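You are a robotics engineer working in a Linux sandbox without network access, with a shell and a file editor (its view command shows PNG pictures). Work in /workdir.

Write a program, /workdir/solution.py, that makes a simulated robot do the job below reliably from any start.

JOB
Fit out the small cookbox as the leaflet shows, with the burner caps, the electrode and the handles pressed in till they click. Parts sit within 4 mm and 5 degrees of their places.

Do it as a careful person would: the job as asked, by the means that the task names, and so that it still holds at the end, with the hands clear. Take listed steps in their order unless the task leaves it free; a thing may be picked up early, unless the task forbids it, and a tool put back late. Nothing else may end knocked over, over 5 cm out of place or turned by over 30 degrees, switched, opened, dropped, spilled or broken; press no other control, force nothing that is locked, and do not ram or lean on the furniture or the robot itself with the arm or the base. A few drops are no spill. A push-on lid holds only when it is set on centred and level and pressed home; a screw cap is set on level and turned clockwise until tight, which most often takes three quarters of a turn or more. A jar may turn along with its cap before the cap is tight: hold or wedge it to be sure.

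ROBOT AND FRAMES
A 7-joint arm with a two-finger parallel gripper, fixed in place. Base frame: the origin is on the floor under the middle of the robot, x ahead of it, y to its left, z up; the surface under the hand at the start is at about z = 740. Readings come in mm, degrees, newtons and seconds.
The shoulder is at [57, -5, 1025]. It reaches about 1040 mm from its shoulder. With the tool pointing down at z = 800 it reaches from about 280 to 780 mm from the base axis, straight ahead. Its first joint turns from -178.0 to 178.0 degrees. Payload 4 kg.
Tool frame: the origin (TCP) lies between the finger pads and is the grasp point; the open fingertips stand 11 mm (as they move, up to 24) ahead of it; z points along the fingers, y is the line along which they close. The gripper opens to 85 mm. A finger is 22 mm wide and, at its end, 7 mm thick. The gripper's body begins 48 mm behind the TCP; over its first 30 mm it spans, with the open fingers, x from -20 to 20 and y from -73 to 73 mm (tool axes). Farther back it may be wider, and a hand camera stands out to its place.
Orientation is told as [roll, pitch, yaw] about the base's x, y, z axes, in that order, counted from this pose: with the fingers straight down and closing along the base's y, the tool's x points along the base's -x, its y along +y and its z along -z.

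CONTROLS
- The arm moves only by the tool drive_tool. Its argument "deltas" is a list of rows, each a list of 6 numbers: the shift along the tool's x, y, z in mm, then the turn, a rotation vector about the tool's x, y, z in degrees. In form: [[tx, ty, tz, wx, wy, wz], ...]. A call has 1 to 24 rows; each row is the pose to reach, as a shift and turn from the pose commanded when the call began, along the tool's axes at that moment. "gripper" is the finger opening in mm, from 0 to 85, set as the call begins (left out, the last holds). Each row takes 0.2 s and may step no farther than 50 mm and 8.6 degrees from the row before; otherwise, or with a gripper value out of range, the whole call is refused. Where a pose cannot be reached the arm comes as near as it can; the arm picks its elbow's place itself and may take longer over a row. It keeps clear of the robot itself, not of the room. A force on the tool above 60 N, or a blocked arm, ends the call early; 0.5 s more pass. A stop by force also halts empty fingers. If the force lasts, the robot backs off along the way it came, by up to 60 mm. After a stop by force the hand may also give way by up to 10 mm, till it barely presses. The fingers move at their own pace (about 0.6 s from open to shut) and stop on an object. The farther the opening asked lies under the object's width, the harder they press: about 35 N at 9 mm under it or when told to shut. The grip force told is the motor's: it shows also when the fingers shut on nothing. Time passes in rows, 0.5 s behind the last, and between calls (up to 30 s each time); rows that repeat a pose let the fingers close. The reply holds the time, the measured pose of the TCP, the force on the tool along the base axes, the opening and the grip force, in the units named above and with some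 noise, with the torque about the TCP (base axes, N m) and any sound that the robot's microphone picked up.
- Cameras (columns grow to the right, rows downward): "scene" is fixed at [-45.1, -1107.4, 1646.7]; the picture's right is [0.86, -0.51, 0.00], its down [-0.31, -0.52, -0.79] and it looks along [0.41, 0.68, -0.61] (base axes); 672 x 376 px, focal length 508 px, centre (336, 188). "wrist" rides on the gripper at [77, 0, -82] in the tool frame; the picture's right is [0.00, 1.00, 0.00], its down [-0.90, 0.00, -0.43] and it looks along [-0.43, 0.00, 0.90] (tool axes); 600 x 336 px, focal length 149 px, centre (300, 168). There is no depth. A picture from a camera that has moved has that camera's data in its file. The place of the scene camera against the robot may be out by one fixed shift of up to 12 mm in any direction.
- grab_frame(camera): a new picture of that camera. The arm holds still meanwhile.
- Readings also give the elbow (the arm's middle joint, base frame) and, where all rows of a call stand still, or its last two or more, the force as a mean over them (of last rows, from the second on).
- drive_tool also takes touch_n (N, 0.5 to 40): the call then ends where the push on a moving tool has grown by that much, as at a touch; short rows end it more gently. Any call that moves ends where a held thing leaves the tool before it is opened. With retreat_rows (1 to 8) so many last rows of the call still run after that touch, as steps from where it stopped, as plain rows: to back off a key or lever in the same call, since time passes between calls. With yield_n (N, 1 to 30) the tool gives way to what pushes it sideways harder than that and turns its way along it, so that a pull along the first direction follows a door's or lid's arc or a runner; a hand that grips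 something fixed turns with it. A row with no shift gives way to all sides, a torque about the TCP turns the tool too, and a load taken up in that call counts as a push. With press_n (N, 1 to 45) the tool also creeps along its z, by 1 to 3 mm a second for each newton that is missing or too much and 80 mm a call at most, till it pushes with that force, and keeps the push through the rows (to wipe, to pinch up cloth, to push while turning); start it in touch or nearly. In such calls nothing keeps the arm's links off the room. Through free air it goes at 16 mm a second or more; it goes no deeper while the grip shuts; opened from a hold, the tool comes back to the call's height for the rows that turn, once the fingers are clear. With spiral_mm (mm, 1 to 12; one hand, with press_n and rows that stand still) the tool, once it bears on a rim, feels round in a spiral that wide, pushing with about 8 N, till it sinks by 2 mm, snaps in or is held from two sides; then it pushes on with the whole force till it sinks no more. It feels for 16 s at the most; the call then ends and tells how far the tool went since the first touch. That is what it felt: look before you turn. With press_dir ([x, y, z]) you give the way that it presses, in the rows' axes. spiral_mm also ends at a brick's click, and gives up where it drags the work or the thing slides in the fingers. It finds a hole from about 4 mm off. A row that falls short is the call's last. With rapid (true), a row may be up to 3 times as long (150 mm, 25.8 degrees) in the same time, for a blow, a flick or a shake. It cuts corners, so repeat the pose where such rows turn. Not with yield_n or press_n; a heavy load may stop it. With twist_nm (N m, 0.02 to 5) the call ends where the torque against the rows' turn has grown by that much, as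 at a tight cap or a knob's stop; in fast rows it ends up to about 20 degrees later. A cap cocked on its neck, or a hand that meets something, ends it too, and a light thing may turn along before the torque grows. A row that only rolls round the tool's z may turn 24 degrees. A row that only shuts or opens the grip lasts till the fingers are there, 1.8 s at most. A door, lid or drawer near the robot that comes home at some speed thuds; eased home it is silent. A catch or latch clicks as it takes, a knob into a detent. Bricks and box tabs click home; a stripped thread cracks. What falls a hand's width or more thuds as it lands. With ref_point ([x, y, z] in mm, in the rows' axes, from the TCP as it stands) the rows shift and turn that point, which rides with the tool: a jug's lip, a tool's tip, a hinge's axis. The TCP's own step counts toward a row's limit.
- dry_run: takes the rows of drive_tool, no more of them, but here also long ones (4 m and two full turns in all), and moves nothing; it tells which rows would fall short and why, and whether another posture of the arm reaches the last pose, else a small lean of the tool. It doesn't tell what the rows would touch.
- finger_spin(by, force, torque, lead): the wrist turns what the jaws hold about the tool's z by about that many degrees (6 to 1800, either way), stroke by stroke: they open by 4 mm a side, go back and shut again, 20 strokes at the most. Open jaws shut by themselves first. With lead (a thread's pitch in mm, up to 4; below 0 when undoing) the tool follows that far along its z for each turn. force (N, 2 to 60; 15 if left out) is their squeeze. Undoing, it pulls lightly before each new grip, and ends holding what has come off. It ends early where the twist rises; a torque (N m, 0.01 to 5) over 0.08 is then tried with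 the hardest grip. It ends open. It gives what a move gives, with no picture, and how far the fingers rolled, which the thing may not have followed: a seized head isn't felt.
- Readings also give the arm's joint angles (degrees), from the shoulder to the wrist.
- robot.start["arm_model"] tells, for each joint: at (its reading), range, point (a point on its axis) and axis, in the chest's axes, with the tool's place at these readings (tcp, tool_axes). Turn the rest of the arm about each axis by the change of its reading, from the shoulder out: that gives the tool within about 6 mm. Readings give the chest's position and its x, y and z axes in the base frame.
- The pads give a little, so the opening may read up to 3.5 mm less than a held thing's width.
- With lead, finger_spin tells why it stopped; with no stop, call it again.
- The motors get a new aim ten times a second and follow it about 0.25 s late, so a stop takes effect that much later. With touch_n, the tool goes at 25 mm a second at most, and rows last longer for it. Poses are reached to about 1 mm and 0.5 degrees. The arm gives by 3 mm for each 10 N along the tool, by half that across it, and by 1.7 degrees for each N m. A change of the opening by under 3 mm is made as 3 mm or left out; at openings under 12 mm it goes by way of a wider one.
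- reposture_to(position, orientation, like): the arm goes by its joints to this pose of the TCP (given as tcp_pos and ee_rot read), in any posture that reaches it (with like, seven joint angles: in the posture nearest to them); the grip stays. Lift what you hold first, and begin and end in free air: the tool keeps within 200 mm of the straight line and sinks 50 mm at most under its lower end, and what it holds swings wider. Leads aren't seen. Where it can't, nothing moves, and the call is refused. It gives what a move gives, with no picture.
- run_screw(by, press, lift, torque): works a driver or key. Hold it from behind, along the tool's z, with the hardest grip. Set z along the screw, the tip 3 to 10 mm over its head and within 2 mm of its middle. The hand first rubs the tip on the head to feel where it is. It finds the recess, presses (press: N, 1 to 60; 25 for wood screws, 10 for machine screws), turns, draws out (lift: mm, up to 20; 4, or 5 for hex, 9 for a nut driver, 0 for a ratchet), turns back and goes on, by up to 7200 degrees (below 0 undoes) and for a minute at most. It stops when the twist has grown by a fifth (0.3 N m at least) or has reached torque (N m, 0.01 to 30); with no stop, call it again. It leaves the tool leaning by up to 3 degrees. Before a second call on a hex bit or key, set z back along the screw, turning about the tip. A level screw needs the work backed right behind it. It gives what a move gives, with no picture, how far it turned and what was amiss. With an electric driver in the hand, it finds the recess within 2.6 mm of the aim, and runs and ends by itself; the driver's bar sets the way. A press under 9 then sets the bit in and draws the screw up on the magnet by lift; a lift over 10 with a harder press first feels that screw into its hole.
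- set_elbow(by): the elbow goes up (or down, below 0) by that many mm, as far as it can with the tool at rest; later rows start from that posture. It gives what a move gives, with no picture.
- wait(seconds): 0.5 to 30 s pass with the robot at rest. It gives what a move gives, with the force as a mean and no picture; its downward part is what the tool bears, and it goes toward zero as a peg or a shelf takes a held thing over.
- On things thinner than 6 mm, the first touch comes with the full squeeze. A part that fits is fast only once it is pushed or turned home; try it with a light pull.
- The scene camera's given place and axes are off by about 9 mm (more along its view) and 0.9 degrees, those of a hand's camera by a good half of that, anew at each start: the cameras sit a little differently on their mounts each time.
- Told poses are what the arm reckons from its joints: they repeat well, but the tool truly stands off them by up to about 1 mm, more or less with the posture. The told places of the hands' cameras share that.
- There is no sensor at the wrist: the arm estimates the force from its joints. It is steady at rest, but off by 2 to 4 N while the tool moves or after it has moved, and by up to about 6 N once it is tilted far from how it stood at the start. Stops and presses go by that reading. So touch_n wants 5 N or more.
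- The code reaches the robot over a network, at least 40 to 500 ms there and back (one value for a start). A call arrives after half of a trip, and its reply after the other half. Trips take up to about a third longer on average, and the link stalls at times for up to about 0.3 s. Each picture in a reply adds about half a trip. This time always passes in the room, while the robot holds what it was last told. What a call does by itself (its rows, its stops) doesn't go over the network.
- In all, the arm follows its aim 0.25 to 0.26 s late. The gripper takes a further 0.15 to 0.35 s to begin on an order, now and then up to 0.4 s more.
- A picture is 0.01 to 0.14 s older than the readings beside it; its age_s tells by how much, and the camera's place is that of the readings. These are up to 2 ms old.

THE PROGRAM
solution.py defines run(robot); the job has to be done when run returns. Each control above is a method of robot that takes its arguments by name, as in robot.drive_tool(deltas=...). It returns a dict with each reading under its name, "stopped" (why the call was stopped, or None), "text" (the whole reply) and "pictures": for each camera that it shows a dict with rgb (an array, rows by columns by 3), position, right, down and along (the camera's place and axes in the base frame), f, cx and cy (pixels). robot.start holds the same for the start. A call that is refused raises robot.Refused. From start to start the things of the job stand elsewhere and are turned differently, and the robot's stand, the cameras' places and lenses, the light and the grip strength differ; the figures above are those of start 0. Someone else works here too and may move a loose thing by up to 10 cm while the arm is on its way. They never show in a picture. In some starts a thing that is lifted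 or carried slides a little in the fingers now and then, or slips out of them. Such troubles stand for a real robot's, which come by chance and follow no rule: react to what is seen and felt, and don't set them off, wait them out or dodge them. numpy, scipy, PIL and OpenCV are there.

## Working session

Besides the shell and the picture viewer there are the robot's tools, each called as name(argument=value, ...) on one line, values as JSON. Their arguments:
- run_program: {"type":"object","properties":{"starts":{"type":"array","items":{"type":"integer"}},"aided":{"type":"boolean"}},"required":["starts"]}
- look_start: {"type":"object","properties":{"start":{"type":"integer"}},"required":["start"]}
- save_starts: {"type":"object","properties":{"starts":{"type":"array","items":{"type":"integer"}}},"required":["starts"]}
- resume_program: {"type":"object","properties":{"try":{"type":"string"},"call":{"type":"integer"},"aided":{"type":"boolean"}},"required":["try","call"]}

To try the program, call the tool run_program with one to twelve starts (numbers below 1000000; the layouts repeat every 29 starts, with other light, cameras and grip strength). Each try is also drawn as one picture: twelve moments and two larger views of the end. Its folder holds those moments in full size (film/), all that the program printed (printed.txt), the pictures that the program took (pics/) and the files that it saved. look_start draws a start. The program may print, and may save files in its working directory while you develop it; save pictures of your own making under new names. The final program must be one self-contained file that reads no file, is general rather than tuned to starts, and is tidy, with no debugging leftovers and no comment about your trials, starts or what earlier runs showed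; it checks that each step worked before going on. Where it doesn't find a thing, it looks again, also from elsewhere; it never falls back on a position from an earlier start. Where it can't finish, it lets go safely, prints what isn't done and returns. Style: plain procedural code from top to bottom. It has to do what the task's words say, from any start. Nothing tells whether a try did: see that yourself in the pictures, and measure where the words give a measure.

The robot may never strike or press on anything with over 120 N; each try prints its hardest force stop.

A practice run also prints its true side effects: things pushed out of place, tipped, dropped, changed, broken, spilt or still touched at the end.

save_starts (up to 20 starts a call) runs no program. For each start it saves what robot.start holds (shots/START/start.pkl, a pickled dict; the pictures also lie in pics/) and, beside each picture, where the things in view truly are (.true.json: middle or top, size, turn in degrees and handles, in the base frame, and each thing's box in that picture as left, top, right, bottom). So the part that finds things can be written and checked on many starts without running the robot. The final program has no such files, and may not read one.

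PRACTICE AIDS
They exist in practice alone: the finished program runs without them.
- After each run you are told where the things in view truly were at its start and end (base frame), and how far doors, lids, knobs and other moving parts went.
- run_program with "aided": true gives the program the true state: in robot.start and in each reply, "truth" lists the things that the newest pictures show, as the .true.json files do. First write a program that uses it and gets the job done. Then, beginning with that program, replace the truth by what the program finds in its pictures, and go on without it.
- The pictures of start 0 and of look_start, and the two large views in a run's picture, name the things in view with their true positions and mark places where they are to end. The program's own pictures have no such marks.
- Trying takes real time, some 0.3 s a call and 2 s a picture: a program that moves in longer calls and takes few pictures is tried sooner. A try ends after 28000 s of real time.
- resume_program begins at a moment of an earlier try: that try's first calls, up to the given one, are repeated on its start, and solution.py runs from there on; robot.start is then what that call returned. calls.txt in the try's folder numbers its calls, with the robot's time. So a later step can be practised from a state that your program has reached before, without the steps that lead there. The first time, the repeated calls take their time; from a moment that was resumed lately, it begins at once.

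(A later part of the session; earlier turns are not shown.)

```bash
cd /workdir && cat src/g_look.py
```

```text
# ---------------------------------------------------------------- looking around

def viewpoint(target, distance, spin=0, out=0, side=0):
    """The tool pose that has the camera at a distance from a target, leaning outward and sideways."""
    facing = turn(z=bearing(target)[0]) @ turn(side, -out) @ turn(z=180 + spin) @ DOWN
    return shift(*target) @ facing @ shift(*-S.camera[:3, 3]) @ shift(0.1 * distance, 0, -distance)


def photos(poses, gap):
    """Pictures from those of the poses that the hand gets to."""
    map_heights()
    return [photo() for pose in poses if travel(within_reach(pose), gap)]


def learn_table_colour(views, points):
    colours = [sample(view.rgb, project(view, points))[in_sight(view, points, [shell()])] for view in views]
    S.table_colour = np.percentile(np.concatenate(colours), 65, axis=0)


def line_up(box, views, leeway):
    """Puts the cookbox where the views show it: by its outline within some leeway, then by all of its edges."""
    scan(box, views, around(box.pose, x=(leeway, 4), y=(leeway, 4), yaw=(10, 2)))
    for ranges in dict(x=(60, 1), yaw=(2.8, 0.7)), dict(y=(60, 1), yaw=(2.8, 0.7)), dict(x=(7, 1), y=(7, 1), yaw=(0.6, 0.3)):
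        scan(box, views, around(box.pose, box.pose, **ranges), outline=False)


def spot_box(views):
    """Sets the cookbox roughly where the views show it, with its front toward the robot."""
    colours, seen = overhead(views, 85, 1300)
    room = seen & (bearing(apply(S.frame, PLAN))[1] > 330)
    for spot, yaw in product(best_matches(tints(colours)["grey"].mean(0), seen, room, SHELL, shift(), 2), (0, 90, 180, 270)):
        box = make_thing("box", spot @ turn(z=yaw))
        if box.pose[:2, 0] @ (box.pose[:2, 3] - S.shoulder[:2]) > 0:
            line_up(box, views, 32)
            box.score = fit(box, views, (10, 10, 0.01, 0.001, 0.001, 3))
            S.box = box if box.score > S.box.score else S.box
    return S.box.score > 0


def find_box(attempt):
    """Finds the cookbox from high up, then measures it and the camera's mount from all sides."""
    S.box = make_thing("box", shift(z=-1000))
    start = bearing(S.tool[:3, 3])[0]
    sides = np.copysign([0, 1, 1], [0, start, -start])      # the hand stays between its start and straight ahead
    targets = [apply(shift(*S.shoulder[:2], S.frame[2, 3]) @ turn(z=side * (10 + 14 * attempt) or start), [600, 0, 0])
               for side in sides]
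    high = photos([viewpoint(target, 420, 0, 16, 20 * attempt * side) for target, side in zip(targets, sides)], 85)
    if not high:
        return False
    learn_table_colour(high, np.concatenate([target + PLAN[160:260:8, 290:390:8].reshape(-1, 3) for target in targets]))
    calibrate_on_fingers(high)
    if not spot_box(high):
        return False
    sides = (270, 0, 0, 0), (220, 70, 0, 15), (210, 150, 0, 0), (220, 0, 25, 0), (210, -150, 0, 0), (220, -70, 0, -15)
    views = photos([viewpoint(apply(S.box.pose, [0, 0, 50]), *side) @ shift(12) for side in sides], 85)
    if len(views) < 3:
        return False
    beside = [(x, y, 0) for x, y in product(range(-200, 100, 10), range(-450, 450, 10)) if abs(y) > 200]
    learn_table_colour(high + views, apply(S.box.pose, beside))
    calibrate_on_fingers(high + views)
    for view in views:
        mask_hand(view)
    line_up(S.box, views, 24)
    S.box.score = fit(S.box, views, (20, 20, 3, 0.001, 0.001, 5), (3, 2, 2, 1.5, 1.5), trust=0.3)
    return views if S.box.score > 0.2 else None


def survey(jitter=0):
    """Pictures of the whole table around the cookbox, from spots that differ by some jitter each time."""
    poses = []
    for x, y in ((-190, 0), (-180, -230), (-170, -440), (90, -440), (60, -250),
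                 (60, 250), (110, 440), (-170, 480), (-200, 340), (-180, 180)):
        target = apply(S.frame, [x, y, 0] + jitter * S.random.uniform(-1, 1, 3) * [1, 1, 0])
        reach = bearing(target)[1]
        poses.append(viewpoint(target, 245, out=np.clip((reach - 660) / 8, 0, 28) + np.clip((reach - 310) / 4, -20, 0)))
    return photos(poses, 0)


def look_into_box():
    """Pictures of the cookbox, each time from the same four places, even after it has been moved."""
    for _ in range(2):
        views = photos([S.box.pose @ shift(0, y, 60) @ turn(y=-out) @ turn(z=180) @ DOWN @ shift(-50, 0, -135)
                        for out, y in ((22, -85), (-8, -85), (-8, 85), (22, 85))], 0)
        if check_box(views) or not check_box(views, 110):
            break
    for view in views:
        view.box = S.box.pose
    return views


def look_at(thing, count=3):
    """Close pictures of a thing, each from another side."""
    map_heights()
    target, near = thing.pose[:3, 3], 135 + 0.35 * thing.shape.radius
    poses = np.array([viewpoint(target, distance, spin, out) @ shift(ahead * distance, side * distance)
                      for distance, spin, out, (ahead, side) in product(
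                          (near, 1.25 * near, 1.7 * near), range(-135, 136, 45), (-25, 0, 20, 40),
                          ((0, -0.45), (0, 0.45), (0.2, 0), (-0.15, 0)))])
    poses = poses[arm_cost(poses) < 2]
    poses = poses[clearance(poses, hand_shape(0).skin[::2]) >= 25]
    worth = np.array([view_worth(thing, SimpleNamespace(**{**vars(S.blank), "told": pose @ S.camera})) for pose in poses])
    views = []
    while len(views) < count and worth.any():
        effort = arm_cost(poses) + norm(rotvec(poses @ inv(S.aim)), axis=1) / 90
        best = (worth * np.exp(-0.12 * effort + 0.02 * S.random.normal(size=len(worth)))).argmax()
        if travel(poses[best], 0):
            views.append(photo())
        ways = unit((poses @ S.camera)[:, :3, 3] - target)
        worth *= np.minimum(norm(ways - ways[best], axis=1) / 0.65, 1)
        worth[worth < 0.03] = 0
    return views


def check_box(views, leeway=0):
    """Refits the cookbox, and what is seated in it, to close views. False if they don't show it within some leeway."""
    box = make_thing("box", S.box.pose)
    others = ([] if leeway else seated()) + ([S.held] if S.held else [])
    if leeway:
        line_up(box, views, leeway)
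    scan(box, views, around(box.pose, box.pose, x=(2, 1), y=(2, 1)), others, outline=False)
    box.score = fit(box, views, (1.5, 1.5, 0.7, 0.001, 0.001, 0.5), (3, 2, 1.5), others)
    if box.score < 0.17:
        return False
    S.box = box
    for thing in seated():
        thing.pose = S.box.pose @ thing.seat
    return True


def note_if_seated(part):
    """Counts a part that needs no click as fitted, if it has been seen in an open seat."""
    for seat, yaw in product(open_seats(part.kind), range(0, 360, LEAFLET[part.kind][1])):
        place = seat @ turn(z=yaw)
        miss = between(shift(), inv(S.box.pose @ place) @ part.pose) * [1, 1, 1.2, 0.15 if part.kind == "burner" else 0.7, 1, 1]
        if part.kind not in CLICKING and part.score > 0.7 and norm(miss[:3]) < 2.8 and norm(miss[3:]) < 3:
            part.seat, part.pose = place, S.box.pose @ place


def missing(kind):
    return sum(thing.kind == kind and thing.score > 0.7 for thing in S.things) < KINDS[kind].count


def inspect(part):
    """Looks closely at where a part should be, and gives the loose parts of its kind that are seen there."""
    views, place, unsure = look_at(part), part.pose[:3, 3], 0 < part.score < 1
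    if len(views) < 2:
        return [part]
    if not in_box(part.pose):
        update_things(views)
    seen = [study(thing, views) for thing in loose(part.kind) if norm(thing.pose[:2, 3] - place[:2]) < 35]
    if all(thing.score < 0.9 for thing in seen) and (seen or missing(part.kind)):
        S.things = without(S.things, seen)
        if not in_box(part.pose):
            cues = [np.clip(tints(view.rgb)[KINDS[part.kind].colour], 0, 1) for view in views]
            seen.append(study(hunt(part.kind, views, cues, place), views))
            seen[-1].score *= 0.85
        seen = [thing for thing in [best_of(seen or [part])] if thing.score > 0.55]
        S.things += seen
        S.mistaken += [part] if unsure and not seen else []
    for thing in seen:
        note_if_seated(thing)
    return [thing for thing in seen if norm(thing.pose[:2, 3] - place[:2]) < 35]


def search_box(kind):
    """Looks for a part that has come into the cookbox, or against it, since its last pictures."""
    views, cues = [], []
    for view, before in product(look_into_box(), S.box_views):
        if norm(between(inv(view.box) @ view.tool, inv(before.box) @ before.tool)) < 25:
            views.append(view)
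            cues.append(changes(view, before))
    if len(views) > 1:
        part = hunt(kind, views, cues, S.box.pose[:3, 3])
        if part.score > 0.6 and study(part, views).score > 0.6:
            S.things.append(part)


def search(kind, place):
    """Looks for a part that is gone: around the place where it was last, in the cookbox and all over the table."""
    near = norm(place[:2] - S.box.pose[:2, 3]) < 190 + SHAPES[kind].radius
    if near:
        search_box(kind)
    if missing(kind) and not in_box(shift(*place)):
        S.things.append(make_thing(kind, shift(*place[:2], S.frame[2, 3] + 15)))
        inspect(S.things[-1])
    if missing(kind):
        update_things(survey(50))
    if missing(kind) and not near:
        search_box(kind)
```

```bash
cd /workdir && cat src/c_vision.py src/d_find.py
```

```text
# ---------------------------------------------------------------- pictures

def make_thing(kind, pose):
    return SimpleNamespace(kind=kind, shape=SHAPES[kind], pose=pose, seat=None, score=0)


def without(things, left_out):
    return [thing for thing in things if not any(thing is other for other in left_out)]


def best_of(things):
    return max(things, key=lambda thing: thing.score)


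def make_view(picture):
    told = shift(*picture["position"])
    told[:3, :3] = Rotation.from_matrix(np.c_[picture["right"], picture["down"], picture["along"]]).as_matrix()
    return SimpleNamespace(told=told, tool=S.tool, gap=S.gap, focal=picture["f"], clear=None,
                           middle=np.array([picture["cx"], picture["cy"]]) - 0.5,
                           rgb=cv2.GaussianBlur(picture["rgb"].astype(np.float32), (0, 0), 0.6))


def photo():
    view = make_view(S.robot.grab_frame(camera="wrist")["pictures"]["wrist"])
    mask_hand(view)
    return view


def project(view, points):
    """Pixel places of points; those behind the camera land far outside the picture."""
    seen = apply(inv(view.told @ S.mount), points)
    depth = seen[..., 2:]
    return np.where(depth > 5, view.focal * seen[..., :2] / np.maximum(depth, 5) + view.middle, -999)


def sample(image, pixels, method=cv2.INTER_LINEAR):
    """Values of an image at pixel places."""
    count = pixels.size // 2
    values = cv2.remap(image, np.resize(pixels.astype(np.float32), (count // 256 + 1, 256, 2)), None, method)
    return values.reshape(-1, *image.shape[2:])[:count].reshape(pixels.shape[:-1] + image.shape[2:])


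def paint(image, pixels, value, margin=0):
    """Fills the convex hull of some pixel places, widened by a margin."""
    outline = cv2.convexHull(pixels.round().astype(np.int32))
    cv2.fillConvexPoly(image, outline, value)
    cv2.polylines(image, [outline], True, value, max(1, 2 * margin))


def mask_hand(view, margin=2):
    """Notes which pixels of a view the gripper leaves clear."""
    view.clear = np.zeros(view.rgb.shape[:2], np.uint8)
    view.clear[3:-3, 3:-3] = 1
    for solid in hand_shape(round(view.gap)).solids[:-2]:
        pixels = project(view, apply(view.tool, np.maximum(solid, [-99, -99, -72])))
        paint(view.clear, pixels[pixels[:, 1] > 0], 0, margin)


def in_sight(view, points, others):
    """Which points lie in the picture and are hidden neither by the gripper nor by other things."""
    seen = sample(view.clear, project(view, points), cv2.INTER_NEAREST) > 0
    for other in others:
        local = apply(inv(other.pose), points[seen])
        ways = unit((inv(other.pose) @ view.told @ S.mount)[:3, 3] - local)
        near = np.flatnonzero(norm(np.cross(local, ways), axis=1) < other.shape.radius)
        free = np.ones(len(local), bool)
        for planes in other.shape.planes:
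            enter, leave = crossing(planes, local[near], ways[near])
            hit = np.maximum(enter, 0.3) < leave
            free[near[hit]], near = False, near[~hit]
        seen[seen] = free
    return seen


# ---------------------------------------------------------------- fitting shapes to edges

def shown_edges(thing, view, others, outline):
    """Indices of the edge samples that a view shows; with outline, only those against the background."""
    shape = thing.shape
    ways = unit((inv(thing.pose) @ view.told @ S.mount)[:3, 3] - shape.points)
    left, right = (ways * shape.left).sum(1) > 0, (ways * shape.right).sum(1) > 0
    index = np.flatnonzero((left != right) | (left & right & shape.sharp & (not outline)))
    for planes in shape.planes if outline else ():
        enter, leave = crossing(planes, shape.points[index], ways[index])
        index = index[enter > leave]
    return index[in_sight(view, apply(thing.pose, shape.points[index]), [thing, *others])]


def match_edges(thing, view, index, reach):
    """Looks across each edge sample for the picture's edge, up to reach pixels away.

    Gives the points, the pixels by which they move per mm, the offsets found and their weights.
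    """
    points = apply(thing.pose, thing.shape.points[index])
    pixels = project(view, points)
    rates = project(view, points[:, None] + 0.01 * np.eye(3)) * 100 - 100 * pixels[:, None]
    along = np.einsum("ni,nij->nj", thing.shape.along[index] @ thing.pose[:3, :3].T, rates)
    length, along = norm(along, axis=1), unit(along)
    across = along[:, ::-1] * [1, -1]
    steps = np.arange(-reach - 1, reach + 1.01, 0.5)
    lines = pixels[:, None] + steps[:, None] * across[:, None]
    strips = [sample(view.rgb, lines + side * along[:, None], cv2.INTER_CUBIC) / S.table_colour @ CONTRAST
              for side in (-0.7, 0.7)]
    profile = (strips[0] + strips[1]) / 2
    slope = norm(profile[:, 2:] - profile[:, :-2], axis=2)
    before, here, after = slope[:, :-2], slope[:, 1:-1], slope[:, 2:]
    askew = norm(strips[0] - strips[1], axis=2)[:, 2:-2]
    light = np.maximum(profile[:, 2:-2, 0], 0) + 0.15
    strength = (here > before) * (here >= after) * (here - 0.5 * askew) / light
    best = np.arange(len(index)), (strength * light ** 0.6 * np.exp(-1.1 * (steps[2:-2] / reach) ** 2)).argmax(1)
    fine = 0.25 * (before - after)[best] / np.minimum((before - 2 * here + after)[best], -1e-6)
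    return SimpleNamespace(points=points, rates=np.einsum("nij,nj->ni", rates, across), length=np.minimum(length, 4) / 2,
                           offsets=steps[2:-2][best[1]] + np.clip(fine, -0.25, 0.25),
                           weights=np.clip((strength[best] - 0.025) / 0.12, 0, 1))


def fit(thing, views, spread, reaches=(3, 2, 1.5), others=(), axes=np.eye(4), trust=0):
    """Moves a thing till its edges match the views, and returns the share of them that is borne out.

    spread tells how far it may be off, as shifts along and turns about the given axes.
    With trust, the camera mount is corrected too, and the views count that much toward it.
    """
    prior = np.diag(1 / np.square([*spread, *[1e-4] * 6]))
    if trust:
        prior[6:, 6:] = S.mount_certainty / trust
    moved = np.zeros(12)
    for reach in reaches:
        rows, matches = [], []
        for view in views:
            index = shown_edges(thing, view, others, reach > 3)
            if len(index):
                match, lens = match_edges(thing, view, index, reach), view.told @ S.mount
                swings = [np.radians(np.cross(match.points - pose[:3, 3], match.rates)) for pose in (thing.pose, lens)]
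                rows.append(np.c_[match.rates @ axes[:3, :3], swings[0] @ axes[:3, :3],
                                  -match.rates @ lens[:3, :3], -swings[1] @ lens[:3, :3]])
                matches.append((match.offsets, match.weights, match.length))
        if not rows:
            return 0.0
        rows, (offsets, weights, length) = np.concatenate(rows), np.concatenate(matches, axis=1)
        step = np.zeros(12)
        for scale in reach * np.array([1, 0.6, 0.4, 0.3, 0.25, 0.25, 0.25]):
            weighted = rows.T * weights * length / (1 + ((offsets - rows @ step) / scale) ** 2)
            step = np.linalg.solve(weighted @ rows + prior, weighted @ offsets - prior @ moved)
        moved += step
        thing.pose = nudged(thing.pose, (step[:6].reshape(2, 3) @ axes[:3, :3].T).ravel())
        S.mount = S.mount @ nudged(np.eye(4), step[6:] * bool(trust))
    if trust:
        S.mount_certainty = trust * inv(inv(weighted @ rows + prior)[6:, 6:])
    return np.average(weights * np.exp(-((offsets - rows @ step) / 0.9) ** 2), weights=length)


def edge_merit(thing, views, poses, others=(), outline=True, reach=1.5):
    """For poses near a thing's own, how much contrast the views show across its edges, up to reach pixels away."""
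    merit = np.zeros(len(poses))
    for view in views:
        index = shown_edges(thing, view, others, outline)
        stride = len(index) // (150 if outline else 400) + 1
        if len(index):
            points, along = thing.shape.points[index[::stride]], thing.shape.along[index[::stride]]
            pixels = project(view, apply(poses, points))
            across = unit(project(view, apply(poses, points + along)) - pixels)[..., ::-1] * [reach, -reach]
            left, right = (sample(view.rgb, pixels + side) / S.table_colour @ CONTRAST for side in (across, -across))
            contrast = norm(left - right, axis=2) / (left[..., 0] + right[..., 0] + 0.3)
            merit += (np.tanh(4 * contrast) * sample(view.clear, pixels, cv2.INTER_NEAREST)).sum(1)
    return merit


def scan(thing, views, poses, others=(), outline=True):
    """Puts a thing at whichever of these nearby poses lays its edges best on those of the views."""
    merit = edge_merit(thing, views, poses, others, outline)
    thing.pose = poses[merit.argmax()] if merit.any() else thing.pose


def breed(thing, poses, merit, spreads, count):
    """Moves a thing to a pose of high merit, by scattering the best poses so far by each spread in turn."""
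    levers = norm(thing.shape.corners[:, [[1, 2], [0, 2], [0, 1]]], axis=2).max(0)
    for spread in spreads:
        steps = np.tile(np.eye(4), (count, 1, 1))
        steps[:, :3, :3] = Rotation.from_rotvec(S.random.normal(0, spread, (count, 3)) / (levers + 8)).as_matrix()
        steps[:, :3, 3] = S.random.normal(0, spread, (count, 3)) * S.random.choice([0.2, 0.6, 1.5], (count, 3))
        poses = np.r_[poses, np.resize(poses, steps.shape) @ steps]
        poses = poses[np.argsort(-merit(poses))[:count // 20]]
        thing.pose = poses[0]


def calibrate_on_fingers(views):
    """Finds how the camera sits on its mount from the open fingers, which stay put in all these views."""
    still = SimpleNamespace(**vars(views[0]))
    offsets = [between(inv(still.tool) @ still.told, inv(view.tool) @ view.told) for view in views]
    S.camera = nudged(inv(still.tool) @ still.told, np.mean(offsets, axis=0))
    still.told, still.clear = S.camera, np.ones_like(still.clear)
    still.rgb = np.percentile([view.rgb for view in views], 80, axis=0).astype(np.float32)
    pads = SimpleNamespace(shape=pads_shape(still.gap), pose=np.eye(4))
    links = SimpleNamespace(shape=make_shape(hand_shape(round(still.gap)).solids[3:9:5]), pose=np.eye(4))
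    S.mount, S.mount_certainty = np.eye(4), np.diag(1 / np.square([5, 5, 6, 0.5, 0.5, 0.5]))
    scan(pads, [still], around(pads.pose, S.camera, x=(14, 2), y=(14, 2), z=(24, 3)), [links])
    scan(pads, [still], around(pads.pose, S.camera, x=(3, 1), y=(3, 1), z=(4, 1)), [links])
    S.mount, pads.pose = inv(pads.pose @ S.camera) @ S.camera, np.eye(4)
    return fit(pads, [still], [1e-4] * 6, (3, 2, 1.5, 1.5), [links], trust=4)
```

```bash
cd /workdir && cat src/e_parts.py
```

```text
# ---------------------------------------------------------------- finding things

def tints(rgb):
    """How much colours look like each material (0: not, 1: fully), judged against the table's colour."""
    red, light, blue = np.moveaxis(np.log((np.maximum(rgb, 0) + 8) / (S.table_colour + 8)), -1, 0)
    red, blue = red - light, blue - light
    shares = {"black": (-light - 0.35) / 0.55,
              "grey": np.minimum((blue - 0.02) / 0.06, (-light - 0.2) / 0.25),
              "steel": np.minimum((blue - 0.02) / 0.06, (light + 1.1) / 0.3),
              "white": np.minimum(blue / 0.09, (light + 0.6) / 0.3),
              "copper": (red + 0.3 * np.minimum(blue, 0) - 0.07) / 0.12,
              "brass": (-blue - red - 0.1) / 0.2,
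              "wood": np.minimum((red - 0.3 * blue) / 0.08, (0.7 - red + blue) / 0.1),
              "paper": (blue - 0.02) / 0.07,
              "card": (-blue - 0.14) / 0.07}
    shares["glossy"] = np.maximum(shares["black"], np.minimum(shares["steel"], 0.8))
    return {name: np.clip(share, -0.4, 1.4).astype(np.float32) for name, share in shares.items()}


def disc(radius):
    return cv2.getStructuringElement(cv2.MORPH_ELLIPSE, (2 * radius + 1, 2 * radius + 1))


def on_plan(pose, points):
    """Column and row of points on the map of the table."""
    return (apply(inv(S.frame) @ pose, points) - PLAN[0, 0])[..., 1::-1] / CELL


def shell():
    """The cookbox as a plain solid, which is all that matters for things outside it."""
    return SimpleNamespace(shape=SHELL, pose=S.box.pose)


def in_box(pose):
    """Whether a place lies in the cookbox or on top of it."""
    x, y, z = abs(inv(S.box.pose) @ pose)[:3, 3]
    return x < 110 and y < (168 if z > 60 else 140)


def neighbours(thing):
    """The things that may hide this one."""
    near = [other for other in S.things if other is not thing
            and norm(other.pose[:3, 3] - thing.pose[:3, 3]) < other.shape.radius + thing.shape.radius + 30]
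    return near + [S.box if in_box(thing.pose) else shell()]


def apart(one, other):
    """The width of the gap between two things."""
    points, others = (apply(thing.pose, thing.shape.skin[::4]) for thing in (one, other))
    return norm(points[:, None] - others, axis=2).min()


def overhead(views, height, farthest=700):
    """The map of the table at some height, as each cell's three best views show it, and where it is seen."""
    points = apply(S.frame, PLAN + [0, 0, height])
    coarse = points[1::2, 1::2].reshape(-1, 3)
    weights = np.zeros((len(views) + 2, len(coarse)))
    for view, weight in zip(views, weights):
        ways = view.told[:3, 3] - coarse
        weight += ways[:, 2] / (ways * ways).sum(1)
        weight[weight < 1 / farthest] = 0
        weight[weight > 0] *= in_sight(view, coarse[weight > 0], [shell()])
    order = np.argsort(-weights, axis=0)[:3]
    weights = np.take_along_axis(weights, order, 0)
    order = np.where(weights[0] > 0, np.where(weights > 0.45 * weights[0], order, order[0]), -1)
    order = order.reshape(3, len(points) // 2, -1).repeat(2, 1).repeat(2, 2)
    colours = np.full((3, *points.shape), S.table_colour, np.float32)
    for k, view in enumerate(views):
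        cells = np.nonzero(order == k)
        colours[cells] = sample(view.rgb, project(view, points[cells[1:]]))
    return colours, order[0] >= 0


def map_table(views):
    """Notes where the table top extends, and where tall things stand on it behind the cookbox."""
    colours = cv2.blur(overhead(views, 0)[0].mean(0), (3, 3))
    distant = cv2.blur(overhead(views, 0, 1500)[0].mean(0), (3, 3))
    x, y = PLAN[..., 0], PLAN[..., 1]
    along_x, along_y = (norm(step, axis=2) for step in np.gradient(np.log(colours + 8) @ CONTRAST, axis=(0, 1)))
    front = x[(np.percentile(along_x, 35, axis=1) * (x[:, 0] < -130) * (x[:, 0] > -400)).argmax(), 0]
    ends = np.percentile(along_y[(x[:, 0] > front) & (x[:, 0] < 100)], 20, axis=0)
    right, left = (y[0, (ends * (side * y[0] > 450)).argmax()] for side in (-1, 1))
    S.inland = np.float32(np.min([x - front, y - right, left - y], axis=0))
    S.top = np.uint8(S.inland > 0)
    tall = np.zeros_like(S.top)
    for tint, size, margin in (tints(colours)["paper"], 33, 13), (tints(distant)["card"], 17, 25):
        patches = cv2.morphologyEx(np.uint8((tint > 0.5) & (x > 120)), cv2.MORPH_CLOSE, disc(2)) & S.top
        tall |= cv2.dilate(cv2.morphologyEx(patches, cv2.MORPH_OPEN, np.ones((size, size))), np.ones((3, margin)))
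    depth = CELL * np.cumsum(np.maximum.accumulate(tall), axis=0, dtype=float)
    S.tall = np.where((y < right - 40) | (y > left + 40), 900, np.minimum(3 * depth, 270))


def best_matches(tint, free, room, shape, rest, count):
    """Spots in some room on the table where the top view of a shape covers a tint and has none around it."""
    size = int(shape.radius / CELL) + 6
    if shape.radius < 30:       # strips along walls and edges are no small parts
        tint = tint - np.max([cv2.morphologyEx(tint, cv2.MORPH_OPEN, np.ones(bar)) for bar in ((1, 25), (25, 1))], 0).clip(0)
    layers = np.float32([tint * free, free])
    best, best_yaw = np.zeros(tint.shape), np.zeros(tint.shape)
    for yaw in np.linspace(0, 180, int(shape.radius / 6) * 2 if shape.radius > 30 else 1, endpoint=False):
        inside = np.zeros((2 * size + 1, 2 * size + 1), np.float32)
        for solid in shape.solids:
            paint(inside, apply(turn(z=yaw) @ rest, solid)[:, 1::-1] / CELL + size, 1)
        rim = cv2.dilate(inside, disc(4)) - inside
        (fill, shown), (spill, beside) = ([cv2.filter2D(layer, -1, part / part.sum()) for layer in layers]
                                          for part in (inside, rim))
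        score = (fill - shown * spill / (beside + 0.01)) * np.minimum(1.5 * beside, 1) * room
        best_yaw[score > best], best = yaw, np.maximum(score, best)
    spots = []
    while len(spots) < count and best.max() > 0.2:
        cell = np.unravel_index(best.argmax(), best.shape)
        spots.append(S.frame @ shift(*PLAN[cell]) @ turn(z=best_yaw[cell]))
        paint(best, on_plan(spots[-1] @ rest, shape.corners), 0, 3)
    return spots


def view_worth(thing, view):
    """The share of a thing that a view shows, over its distance in dm."""
    skin = apply(thing.pose, thing.shape.skin[::len(thing.shape.skin) // 60 + 1])
    others = [other for other in neighbours(thing) if other.shape.radius > 150]
    return (100 * in_sight(view, skin, others) / norm(skin - view.told[:3, 3], axis=1)).mean()


def best_views(thing, views, least=0.11):
    worth = np.array([view_worth(thing, view) for view in views])
    return [views[k] for k in np.argsort(-worth)[:4] if worth[k] > least]


def colour_share(thing, views):
    """How well the colour of its kind fills a thing's outline."""
    colour, others = KINDS[thing.kind].colour, neighbours(thing)
    core = np.concatenate([solid.mean(0) + share * (solid - solid.mean(0))
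                           for solid in thing.shape.solids for share in (0.2, 0.45, 0.7)])
    core, shares = apply(thing.pose, core), [0]
    for view in views:
        shares += list(tints(sample(view.rgb, project(view, core[in_sight(view, core, others)])))[colour])
    return np.clip(shares, 0, 1).mean()


def gleam(thing, views):
    """How well the upper side of a white thing stands out from its surroundings; its flanks mirror the table."""
    body = thing.shape.solids[0]
    core, shares = apply(thing.pose, body * [0.65, 0.65, 0.9]), []
    top = core[core[:, 2] > np.percentile(core[:, 2], 75) - 0.1]
    for view in views:
        seen = in_sight(view, top, neighbours(thing))
        if seen.mean() > 0.5:
            inside = sample(view.rgb, project(view, top[seen]))
            outside = sample(view.rgb, cv2.convexHull(np.float32(project(view, apply(thing.pose, 1.7 * body)))))
            own, other = (np.log(rgb + 8) @ [[0, 0], [0, -13], [6, 13]] for rgb in (inside, outside[:, 0]))
            lead = np.percentile(own, 60, axis=0) - np.percentile(other, 75, axis=0)      # lighter, or bluer
            shares.append(np.clip([lead.max(), np.median(tints(inside)["white"])], 0, 1).prod())
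    return np.mean(shares or [0])


def refit(thing, views, rise=None, tilt=0.05):
    """Fits a thing that lies about right, and scores how well the views bear it out."""
    spread = (5, 5, rise or KINDS[thing.kind].rise, tilt, tilt, 5)
    support = fit(thing, views, spread, (3, 2, 1.5), neighbours(thing))
    colour = (gleam if thing.kind == "electrode" else colour_share)(thing, views)
    toppled = 1.15 if thing.kind == "handle" else 0.88      # where a handle's tab meets its grip, no edge shows
    thing.score = support * colour / KINDS[thing.kind].sure * (1 if thing.pose[2, 2] > 0.5 else toppled)
    return thing


def settle(kind, spot, views):
    """The thing near this spot on the table, in whichever of its rests the views bear out best."""
    rise, swivel, rests = KINDS[kind].rise, min(20, 350 / SHAPES[kind].radius), KINDS[kind].rests
    ranges = dict(x=(15, 3), y=(9, 3), z=(rise, 4.5), yaw=(swivel, swivel / 2))
    if "rack" in kind:
        ranges, rests = dict(x=(54, 3), y=(4, 2)), [shift(y=y) @ rest for y in range(-30, 31, 10) for rest in rests]
        spot = spot @ turn(z=-wrapped(4 * lean_and_yaw(inv(S.frame) @ spot)[1]) / 4)
    tries = [make_thing(kind, spot @ shift(z=rise) @ rest) for rest in rests]
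    views = best_views(tries[0], views)
    for thing in tries:
        scan(thing, views, around(thing.pose, spot, **ranges), neighbours(thing), outline="rack" not in kind)
    return best_of(refit(thing, views) for thing in [*tries, make_thing(kind, spot @ rests[0])])


def update_things(views):
    """Checks the loose things that the views show well, and looks in them for those that are missing."""
    maps = cache(lambda height: overhead(views, height))
    for kind, facts in KINDS.items():
        found = [thing for thing in loose(kind) if not in_box(thing.pose) and best_views(thing, views, 0.3)
                 and (kind in LEAFLET or thing.score < 1)]
        S.things = without(S.things, found)
        for thing, score in [(thing, thing.score) for thing in found]:
            if refit(thing, best_views(thing, views), 0.02).score > 0.65:
                thing.score = max(thing.score, min(score, 0.99))
        count = facts.count - sum(thing.kind == kind for thing in S.things)
        if sum(thing.score > 1 for thing in found) < count:
            colours, seen = maps(facts.height)
            free = np.uint8(seen)
            for thing in S.things:
                if thing.score > 0.7 and ("rack" not in thing.kind or "rack" in kind):
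                    paint(free, on_plan(thing.pose, thing.shape.corners), 0, 0 if "rack" in kind else 2)
            room = S.top & cv2.erode(np.uint8(S.tall == 0), disc(3 + facts.height // 2))
            for thing in S.mistaken:
                if thing.kind == kind:
                    paint(room, on_plan(thing.pose, 0.3 * thing.shape.corners), 0, 5)
            tint = np.average(np.sort(tints(colours)[facts.colour], axis=0), 0, (2, 2, 1))
            for spot in best_matches(tint, free, room, SHAPES[kind], facts.rests[0], count + min(len(views), 7)):
                if sum(thing.score > 1 for thing in distinct(found)) < count:
                    found.append(settle(kind, spot, views))
        S.things += [thing for thing in distinct(found)[:count] if thing.score > 0.35]


def distinct(things):
    """These things, the best first, without those that take up the room of a better one."""
    kept = []
    for thing in sorted(things, key=lambda thing: -thing.score):
        points = apply(thing.pose, 0.7 * thing.shape.skin[::5])
        inside = np.zeros(len(points), bool)
        for other in kept + [other for other in S.things if other.score > 0.7 and "rack" not in other.kind + thing.kind]:
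            inside |= (abs(apply(inv(other.pose), points)) < other.shape.corners.max(0) + [1, 1, 10]).all(1)
        if inside.mean() < 0.3:
            kept.append(thing)
    return kept


def slot_roll(part, views):
    """By how much a burner or the tube is rolled further than its pose has it, going by its slots and the burner's tab."""
    rolls, along, others = np.arange(-180, 180, 5 if part.kind == "burner" else 90), np.arange(-42, 42, 0.75), neighbours(part)
    normals = np.c_[0 * rolls, -np.sin(np.radians(rolls)), np.cos(np.radians(rolls))]
    points = apply(part.pose, (9 if part.kind == "burner" else 7) * normals[:, None] + np.outer(along, [1, 0, 0]))
    waves = np.exp(2j * np.pi * np.outer(along, 1 / np.arange(4.4, 6.6, 0.1)))
    merit = np.zeros(len(rolls))
    for view in views:
        facing = (unit(view.told[:3, 3] - points) * (normals @ part.pose[:3, :3].T)[:, None]).sum(2)
        weights = np.maximum(facing - 0.2, 0) * in_sight(view, points.reshape(-1, 3), others).reshape(facing.shape)
        light = np.log(sample(view.rgb, project(view, points)).mean(2) + 8)
        merit += abs((weights * (light - cv2.blur(light, (9, 1)))) @ waves).max(1) - 0.018 * weights.sum(1)
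    if part.kind == "burner":
        tab = SimpleNamespace(shape=make_shape(part.shape.solids[-1:]), pose=part.pose)
        poses = around(part.pose, part.pose, x=(2, 2), y=(3, 1), z=(3, 1), roll=(180, 5))
        edges = edge_merit(tab, views, poses, others, reach=1).reshape(len(rolls) + 1, -1).max(1)[:-1]
        merit = np.tanh(merit) + merit / 15 + 10 * edges / (edges.max() + 5)
    return rolls[merit.argmax()]


def hole_end(cap, views):
    """Above 0 where the views show a cap's hole in the end that its pose has for the top."""
    votes = 0
    for view, end in product(views, (1, -1)):
        points = apply(cap.pose, np.r_[ring(0, 0, 1, 9.2 * end), ring(0, 0, 5, 9.2 * end)])
        facing = unit(view.told[:3, 3] - points[0]) @ cap.pose[:3, 2] * end
        if facing > 0.3 and in_sight(view, points, neighbours(cap)).mean() > 0.9:
            middle, rim = np.median(np.log(sample(view.rgb, project(view, points))[:, 0] + 8).reshape(2, -1), axis=1)
            votes += end * facing * np.clip(rim - middle - 0.25, -0.25, 0.5)
    return votes


def turn_to_match(part, views):
    """Among the poses that give a part much the same outline, the one that its details bear out."""
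    if part.kind in ("burner", "tube"):
        part.pose = part.pose @ turn(x=slot_roll(part, views))
        refit(part, views, 2, 1 if part.kind == "burner" else 0.05)
    turns = {"burner": [turn(z=180)], "electrode": [turn(y=180)] if part.pose[2, 2] < 0.8 else [],
             "handle": [shift(z=5.5) @ turn(x=roll) @ shift(z=-5.5) for roll in (90, 180, 270)]}.get(part.kind, [])
    part = likeliest(part, [realign(make_thing(part.kind, part.pose @ way), views, 1) for way in turns])
    if (part.kind == "grate" and part.pose[2, 2] < 0) or (part.kind == "cap" and hole_end(part, views) > 0):
        part.pose = part.pose @ turn(y=180)
    if part.kind in ("cap", "electrode"):
        part.pose = part.pose @ turn(z=-np.degrees(np.arctan2(*part.pose[2, :2])))
    return part


def realign(thing, views, tilt=0.05):
    """Refits a thing, and tries it further along its own axes, where repeated edges may have misled the fit."""
    refit(thing, views, 1 if tilt > 1 else None, tilt)
    length, width, _ = np.ptp(thing.shape.corners, axis=0)
    for ranges in dict(x=(3, 1), y=(min(0.62 * width, 28), 1)), dict(x=(length / 8 + 40 * (thing.kind == "grate"), 1), y=(3, 1)):
        trial = make_thing(thing.kind, thing.pose)
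        scan(trial, views, around(thing.pose, thing.pose, **ranges), neighbours(thing))
        if refit(trial, views, 1 if tilt > 1 else None, tilt).score > thing.score:
            thing.pose, thing.score = trial.pose, trial.score
    return thing


def polished(kind, pose, views, spreads=(4, 3, 2, 1.5, 1), count=600):
    """A part fitted from a pose that may be tilted any way and be off by about the first of these spreads."""
    thing = make_thing(kind, pose)
    others = neighbours(thing)
    for reach, part in (2.5, spreads[:-2]), (1.5, spreads[-2:]):
        breed(thing, [thing.pose], lambda poses: edge_merit(thing, views, poses, others, reach=reach), part, count)
    return refit(refit(thing, views, 3, 6), views, 3, 6)


def steadiness(part):
    """1 where a part bears on something all around its middle; less where it would fall, or reaches into something."""
    points, sunk = apply(part.pose, part.shape.skin), max(-footing(part), 2.5)
    room = np.maximum(clearance(shift(), points[:, None]), 0)
    feet = cv2.convexHull(np.float32(points[room < room.min() + 2 + part.shape.radius / 40, :2]))
    overhang = -min(cv2.pointPolygonTest(feet, part.pose[:2, 3].tolist(), True), 0)
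    fixed = np.concatenate([apply(inv(part.pose) @ thing.pose, thing.shape.skin) for thing in [S.box, *seated()]])
    fixed = fixed[(abs(fixed) < part.shape.corners.max(0)).all(1)]
    for planes in part.shape.planes:
        sunk = -(fixed @ planes[:, :3].T + planes[:, 3]).max(1).min(initial=-sunk)
    return np.clip(1.35 - sunk / 10 - room.min() / 20 - overhang / part.shape.radius, 0.4, 1)


def likeliest(part, rivals):
    """The fit of a part that is borne out best and would stay put; a rival has to be clearly better."""
    return max([part, *rivals], key=lambda thing: thing.score * steadiness(thing) * (1.06 if thing is part else 1))


def footing(part):
    """How far a part's lowest point lies over the table, or over the floor of the cookbox."""
    lowest = min(apply(part.pose, part.shape.corners), key=lambda corner: corner[2])
    return lowest[2] - S.frame[2, 3] - (15 if in_box(part.pose) and in_box(shift(*lowest)) else 0.3)


def at_rest(part, views):
    """The part fitted in each of its ways to rest on a level surface, about where it lies."""
    yaw = np.degrees(np.arctan2(part.pose[1, 0], part.pose[0, 0]))
    for rest in KINDS[part.kind].rests:
        thing = make_thing(part.kind, shift(*part.pose[:3, 3]) @ turn(z=yaw) @ turn(*rotvec(rest)))
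        thing.pose = shift(z=-footing(thing) * (footing(thing) < 12)) @ thing.pose
        swivel = min(20, 350 / part.shape.radius)
        scan(thing, views, around(thing.pose, x=(12, 2), y=(12, 2), z=(3, 3), yaw=(swivel, swivel)), neighbours(thing))
        yield refit(refit(thing, views, 2), views, 2)


def changes(view, before):
    """A map of where a view of the cookbox differs from an earlier one from the same place."""
    pixels = (np.float32(project(seen, apply(seen.box, oblong(-100, 100, -100, 100, 50)))) for seen in (before, view))
    old = cv2.warpPerspective(before.rgb, cv2.getPerspectiveTransform(*pixels), view.clear.shape[::-1])
    new, old = (np.log(cv2.GaussianBlur(rgb, (0, 0), 0.7) + 10) @ CONTRAST for rgb in (view.rgb, old))
    old += np.median(new - old, axis=(0, 1))
    return np.tanh(5 * norm(new - np.clip(new, cv2.erode(old, disc(1)), cv2.dilate(old, disc(1))), axis=2))


def hunt(kind, views, cues, place):
    """The best guess at a part that may lie any way near a place, from maps of where each view hints at it."""
    map_heights()
    corner = shift(*place[:2] - 200, S.frame[2, 3]) @ np.diag([5, 5, 5, 1])
    cells = apply(corner, np.moveaxis(np.mgrid[:81, :81, :30], 0, -1))
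    space, free = np.full(cells.shape[:3], -0.6), clearance(shift(z=3), cells[..., None, :]) > 0
    free &= sample(S.top, on_plan(shift(), cells), cv2.INTER_NEAREST) > 0
    free &= in_box(shift(*place)) | (abs(apply(inv(S.box.pose), cells))[..., :2] > (110, 140)).any(-1)
    seen = np.array([in_sight(view, cells[free], [S.box, *S.things]) for view in views])
    hints = np.array([np.log(0.05 + 2 * sample(cue, project(view, cells[free]))) for view, cue in zip(views, cues)])
    space[free] = np.maximum((hints * seen).sum(0) / (seen.sum(0) + 1.5), -0.3) * np.where(seen.sum(0) > 1, 1, 0.3)
    best, rough, shape = make_thing(kind, shift(*place)), make_thing(kind, None), SHAPES[kind]
    core = 0.9 * S.random.choice(shape.skin, 150)

    def filling(poses):
        return map_coordinates(space, apply(inv(corner) @ poses, core).T, order=1, cval=-0.6).mean(0)

    for _ in range(4):
        chance = np.maximum(space.ravel(), 0.001) ** 4
        poses = np.array([shift(*spot) @ turn(z=S.random.uniform(0, 360)) @ turn(*rotvec(S.random.choice(KINDS[kind].rests)))
                          for spot in S.random.choice(cells.reshape(-1, 3), 3000, p=chance / chance.sum())])
        breed(rough, poses, lambda poses: filling(poses) - poses[:, 2, 3] / 500,
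              np.geomspace(2 + shape.radius / 10, 1.5, 14), 2000)
        level = rough.pose @ turn(x=np.degrees(np.arctan2(-rough.pose[2, 1], rough.pose[2, 2])))
        poses = [rough.pose @ turn(x=roll) for roll in (0, 180)]
        poses += [level @ turn(z=yaw) @ turn(x=roll) for yaw in range(0, LEAFLET[kind][1], 180) for roll in range(0, 360, 45)]
        tries = [polished(kind, pose, views, (3, 2, 1.5, 1), 200) for pose in poses if filling(pose) > filling(rough.pose) - 0.25]
        tries = sorted(tries, key=lambda thing: -thing.score)[:3]
        tries = [realign(best_of([thing, polished(kind, thing.pose, views)]), views, 3) for thing in tries]
        for thing in tries:
            thing.score *= np.clip(0.7 + 2 * filling(thing.pose), 0, 1.1) * steadiness(thing)
        best = best_of([best, *tries])
        if best.score > 1.35:
            break
        tried = (abs(apply(inv(rough.pose), cells)) < shape.corners.max(0) + 6).all(-1)
        space[tried & (space > 0)] *= min(best_of(tries).score, 0.8)
    return best


def study(part, views):
    """Refines the pose and the score of a part from close views."""
    known, S.things = S.things, without(S.things, [part])
    map_heights()
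    seen, slant = realign(make_thing(part.kind, part.pose), views, 3 if in_box(part.pose) else 0.05), 200 / part.shape.radius
    propped = clearance(shift(z=2) @ seen.pose, part.shape.skin, 25) < 6
    if propped:
        tilted = polished(part.kind, seen.pose, views)
        if norm(between(seen.pose, tilted.pose)[3:5]) > slant or in_box(part.pose):
            seen = likeliest(seen, [tilted])
    if seen.score * steadiness(seen) < 1.3 or in_box(part.pose):
        seen = likeliest(seen, at_rest(seen, views))
    seen = turn_to_match(seen, views)
    for _ in range(16 if propped and seen.score * steadiness(seen) < 1.3 else 0):
        trial = make_thing(part.kind, nudged(seen.pose, S.random.normal(0, (1.5, 1.5, 4, slant, slant, slant / 2))))
        seen = likeliest(seen, [refit(refit(trial, views, 3, 3), views, 3, 3)])
    seen = turn_to_match(seen, views)
    lowered = refit(make_thing(part.kind, shift(z=-footing(seen)) @ seen.pose), views, 0.02)
    if footing(seen) < 2 or (footing(seen) < 8 and lowered.score > 0.9 * seen.score * steadiness(seen)):
        seen = lowered
    part.pose, part.score, S.things = seen.pose, seen.score * steadiness(seen), known
    return part
```

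```bash
cd /workdir && cat dev.py ed.py story.py lg.sh; ls runs | tail -30
```

```text
# ---- dev wrapper
import pickle, time, traceback, copy
np.set_printoptions(suppress=True, precision=1, linewidth=200)
KN={'short burner':'burner','burner cap':'cap','crossover tube':'tube','spark electrode':'electrode','short heat tent':'tent','small grate':'grate','carry handle':'handle','small cookbox':'box'}
D=SimpleNamespace(depth=0,n=0,calls=0,truth=[],states=0)
def note(*a):
    with open('log.txt','a') as f: print('%4.0f c%d p%d'%(S.reply['t'],D.calls,D.n),' '*D.depth,*a,file=f)
def pz(p):
    q=inv(S.frame)@p
    return '%s yaw%.0f tilt%.0f'%(q[:3,3],np.degrees(np.arctan2(q[1,0],q[0,0])),np.degrees(np.arccos(np.clip(q[2,2],-1,1))))
def terr(kind,p):
    c=[t for t in D.truth if KN.get(t['name'])==kind]
    if not c: return ''
    t=min(c,key=lambda t:norm(t['centre']-p[:3,3])); e=S.frame[:3,:3].T@(t['centre']-p[:3,3])
    y=(t['yaw']-np.degrees(np.arctan2(p[1,0],p[0,0]))+45)%90-45
    return 'TRUE%s%s t%s'%(e[:2] if kind=='box' else e,'' if kind in('cap','electrode') else ' y%.1f'%y,t.get('tilt'))
def th(t): return '%s %s s%.2f %s'%(t.kind,pz(t.pose),t.score,terr(t.kind,t.pose))
STD=('t','tcp_pos','ee_rot','ft_force','ft_torque','finger_gap','finger_force','joint angles','elbow','chest position','chest axes',"joints allow a turn about the tool's z of",'mean force')
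class Spy:
    def __init__(s,r): s.r=r; s.start=r.start; s.Refused=r.Refused
    def drive_tool(s,**k):
        D.calls+=1; r=s.r.drive_tool(**k); print(D.calls,r['t'],len(k['deltas']),r['tcp_pos'],r['ee_rot'],r['joint angles'],r['ft_force'],r['finger_gap'],{a:b for a,b in k.items() if a!='deltas'},file=open('moves.txt','a'))
        x=[l for l in r['text'].split('\n') if l.split(':')[0] not in STD and not l.startswith('mean')]
        x=[l.split('; the commanded')[0] for l in x if 'changed by as much' not in l]
        if x: note('!',' / '.join(x)[:230],'F',r['ft_force'],'gap',r['finger_gap'],'' if 'touch_n' in k or 'press_n' in k else (r['tcp_pos'],r['ee_rot'],r['joint angles']))
        return r
    def reposture_to(s,**k):
        D.calls+=1; note('REPOSTURE',S.reply['joint angles']); r=s.r.reposture_to(**k); note(r['joint angles']); return r
    def grab_frame(s,**k):
        D.calls+=1; D.n+=1; r=s.r.grab_frame(**k); D.truth=r.get('truth') or []
        p=dict(r['pictures'][k['camera']]); p.pop('rgb'); p.update(tool=S.tool,gap=S.gap,truth=D.truth,call=D.calls,state=state())
        pickle.dump(p,open('p%03d.pkl'%D.n,'wb')); return r
def state(): return {k:getattr(S,k,None) for k in('mount','table_colour','camera','frame','in_hand','failed')}|dict(box=S.box.pose,things=[(t.kind,t.pose,t.seat,t.score) for t in S.things],held=S.held and S.held.kind)
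def spy(name,after=None,before=None):
    if name not in globals(): return
    f=globals()[name]
    def g(*a,**k):
        t=time.process_time(); b=before(*a) if before else None; D.depth+=1
        try: r=f(*a,**k)
        finally: D.depth-=1
        t=time.process_time()-t; x=after(r,b,*a) if after else bool(r)
        if x is not None: note(name,x,'[%.0fs]'%t if t>4 else '')
        return r
    globals()[name]=g
def lean_(t): return np.degrees(np.arccos(np.clip(-t[2,2],-1,1)))
spy('spot_box',lambda r,b,*a:th(S.box)); spy('find_box',lambda r,b,*a:(bool(r),th(S.box),between(np.eye(4),S.mount)))
spy('map_table',lambda r,b,*a:np.savez_compressed('table.npz',top=S.top,tall=S.tall))
spy('update_things',lambda r,b,*a:'; '.join(['+'+th(t) for t in S.things if not any(t is o and norm(p[:3,3]-t.pose[:3,3])<5 for o,p in b)]+['-'+o.kind for o,p in b if not any(t is o for t in S.things)]) or None,lambda *a:[(t,t.pose) for t in S.things])
spy('study',lambda r,b,p,v:th(p)+' views %d'%len(v))
spy('next_move',lambda p,b,k:'NONE '+k if p is None else None)
def pl(p): note('>>',p.purpose,p.part.kind,'cost %.1f'%p.cost,'lean %.0f,%.0f'%(lean_(p.tool),lean_(p.goal@p.grip)),'grip',p.grip[:3,3],'to',pz(p.goal))
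spy('pick',lambda r,b,p:(r,S.gap),pl); spy('slide',None,pl); spy('seat'); spy('lay'); spy('put_aside'); spy('survey',lambda r,*a:len(r))
spy('travel',lambda r,b,g,*a:None if r else ('FAILED',pz(g),pz(S.tool)))
spy('reach_for',lambda r,b,p,*a:('NONE' if r is None else r[-1][:3,3]-p.tool[:3,3],'s%.2f'%D.fit,terr(p.part.kind,p.part.pose)))
spy('fit',lambda r,*a:setattr(D,'fit',r))
spy('feel',lambda r,b,p,*a:(r,'left %.1f'%(S.tool[2,3]-p[-1][2,3]),(inv(S.box.pose)@S.tool@S.in_hand)[:3,3] if S.held else '') if r or S.held else None)
spy('press',lambda r,*a:(r,(inv(S.box.pose)@S.tool@(S.in_hand if S.held else shift(z=41.2)))[:3,3],S.reply['ft_force']))
spy('look_in_hand',lambda r,b,*a:'%s s%.2f %s'%(between(b,S.in_hand),S.held.score,terr(S.held.kind,S.tool@S.in_hand)),lambda *a:S.in_hand)
spy('check_box',lambda r,b,*v:'%s %s s%.2f %s'%(r,between(b,S.box.pose)[[0,1,5]],D.fit,terr('box',S.box.pose)),lambda *v:S.box.pose)
spy('confirm',lambda r,b,p,*a:'%s %s s%.2f %s'%(r,p.kind,p.score,terr(p.kind,p.pose)))
spy('note_if_seated',lambda r,b,p:'%s %s'%(p.seat is not None,pz(b)) if in_box(b) else None,lambda p:p.pose)
spy('hunt',lambda r,*a:th(r)); spy('search',lambda r,b,k,*a:'%s missing %s'%(k,missing(k))); spy('hole_end',lambda r,b,c,*a:'%.2f'%r if r>-.2 else None)
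INJECT=@INJECT@
D.rng=None; D.todo=None; D.seating=False
real_travel,real_seat,real_fit_all=travel,seat,fit_all
def seat(plan):
    if D.rng is None:
        D.rng=np.random.default_rng(int(abs(S.mount[:3,3]).sum()*1000)); D.todo={k:int(D.rng.integers(KINDS[k].count)) for k in INJECT}
    k=plan.part.kind; D.seating=k in D.todo and KINDS[k].count-len(open_seats(k))>=D.todo[k]
    return real_seat(plan)
def travel(goal,gap=None):
    if D.seating and S.held:
        D.seating=False; del D.todo[S.held.kind]; P=route(S.aim,goal,moving_skin(S.gap))
        K=[i for i,p in enumerate(P) if (abs((inv(S.frame)@p)[:2,3])<(130,160)).all()]; i=max(0,int(D.rng.choice(K))-2)
        drive(P[:i+1]); g=S.gap; note('INJECT',S.held.kind,pz(S.tool))
        if not dropped(): drive((P[i+1:]+[P[-1]]*3)[:3],gripper=g+10); set_gap(max(0,g-14))
        return False
    return real_travel(goal,gap)
def fit_all(kind):
    r=real_fit_all(kind)
    if not r: note('GAVE UP',kind)
    return r or bool(INJECT)
real_run=run
def run(robot):
    try: real_run(Spy(robot))
    except Exception: note(traceback.format_exc()); print(traceback.format_exc()[-500:])
    note('END cpu %.0f'%time.process_time())
import glob
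def rep(a,b,n=1):
    hits=[f for f in sorted(glob.glob('/workdir/src/*.py')) if a in open(f).read()]
    assert len(hits)>=1,('missing',a[:80])
    tot=sum(open(f).read().count(a) for f in hits)
    assert n==0 or tot==n,('count',tot,a[:80])
    for f in hits:
        s=open(f).read(); open(f,'w').write(s.replace(a,b))
def fn(text,after=None):
    import re
    text=text.strip('\n'); name=re.search(r'^def (\w+)',text,re.M).group(1)
    for f in sorted(glob.glob('/workdir/src/*.py')):
        s=open(f).read(); m=re.search(r'^(@\w+\n)?def %s\(.*?\n\n\n'%(after or name),s,re.M|re.S)
        if m:
            open(f,'w').write(s[:m.end() if after else m.start()]+text+'\n\n\n'+s[m.end():]); return
    raise SystemExit('no fn '+name)
def rm(name):
    import re
    for f in sorted(glob.glob('/workdir/src/*.py')):
        s=open(f).read(); m=re.search(r'^(@\w+\n)?def %s\(.*?\n\n\n'%name,s,re.M|re.S)
        if m: open(f,'w').write(s[:m.start()]+s[m.end():]); return
    raise SystemExit('no fn '+name)
import sys,glob,re,numpy as np
def arr(s): return np.array([float(x) for x in s.split()])
for f in sorted(glob.glob(f'/workdir/runs/{sys.argv[1]}*/log.txt'),key=lambda f:int(f.split('start')[1].split('/')[0])):
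    L=open(f).read().split('\n'); s=int(f.split('start')[1].split('/')[0]); print('==',f.split('/')[-2],'L%d'%(s%29),L[-2].strip()); o=[]; odd=False; t0=0; kind=''
    for l in L[:-1]:
        w=l.split(); t=re.search(r'TRUE\[([^\]]*)\]',l); e=np.linalg.norm(arr(t.group(1))) if t else 0
        m=re.search(r'>> (\w+) (\w+)',l); x=None
        if m: kind=m.group(2); o.append(m.group(1).upper()+(re.search(r'tilt(\d+)',l).group(1) if m.group(1)=='lay' else '')); odd|=m.group(1)=='lay'; nf=0
        m=re.search(r' (study|hunt) (\w+) .*tilt(\d+) s([\d.]+)',l)
        if m:
            tt=re.search(r' t(\d+)',l); d=int(m.group(3))-int(tt.group(1)) if tt else 0
            if m.group(1)=='hunt' or e>3 or abs(d)>7: x='%s(%s,%.1f%s)'%(m.group(1)[:2],m.group(3),float(m.group(4)),' e%.0f/%d'%(e,d) if e>3 or abs(d)>7 else '')
        if 'look_in_hand' in l and e>3: x='ih%.0f'%e
        m=re.search(r'feel \(True, .left ([\d.]+)',l)
        if m and float(m.group(1))>3: x='hit%.0f'%float(m.group(1))
        if 'confirm True' in l and (e>3 or not re.search(r' t[012] ',l)): x='WRONG%.0f'%e
        for a,b in (('INJECT','INJ'),('left the tool','drop'),('out of reach','REACH'),('next_move NONE','NONE'),("reach_for ('NONE'",'gone'),('REPOSTURE','REPOSTURE'),('Error','ERROR'),('pick (False','pick-'),('slide False','slide-'),('lay False','lay-'),('press (False','press-'),('check_box False','BOX-'),('confirm False','conf-'),('blocked','BLOCKED'),('above 60','FORCE'),('GAVE UP','GAVEUP'),('put_aside','aside'),('FAILED','trav-')):
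            if a in l and not (b=='trav-' and o and o[-1]=='drop'): x=b
        if 'survey' in l and int(w[2][1:])>25: x='survey'
        if x: o.append(x); odd=True
        if 'confirm True' in l or 'GAVE UP' in l or 'END' in l:
            if odd: print(' ',t0,kind[:3],' '.join(o)[:int(sys.argv[2]) if len(sys.argv)>2 else 330])
            o=[]; odd=False; t0=w[0]
awk -v a=$2 -v b=$3 '$1>=a && $1<=b' runs/$1/log.txt | sed 's/  */ /g; s/array//; s/\[ /[/g' | grep -v "${4:-zzz}" | cut -c1-150
015_start8
015_start9
016_start10
016_start11
016_start13
016_start14
017_start44
017_start45
017_start46
017_start47
017_start48
017_start49
017_start50
017_start51
017_start52
017_start53
017_start54
017_start55
018_start30
018_start32
018_start33
018_start34
018_start36
018_start42
018_start45
018_start48
018_start49
018_start54
018_start56
018_start57
```

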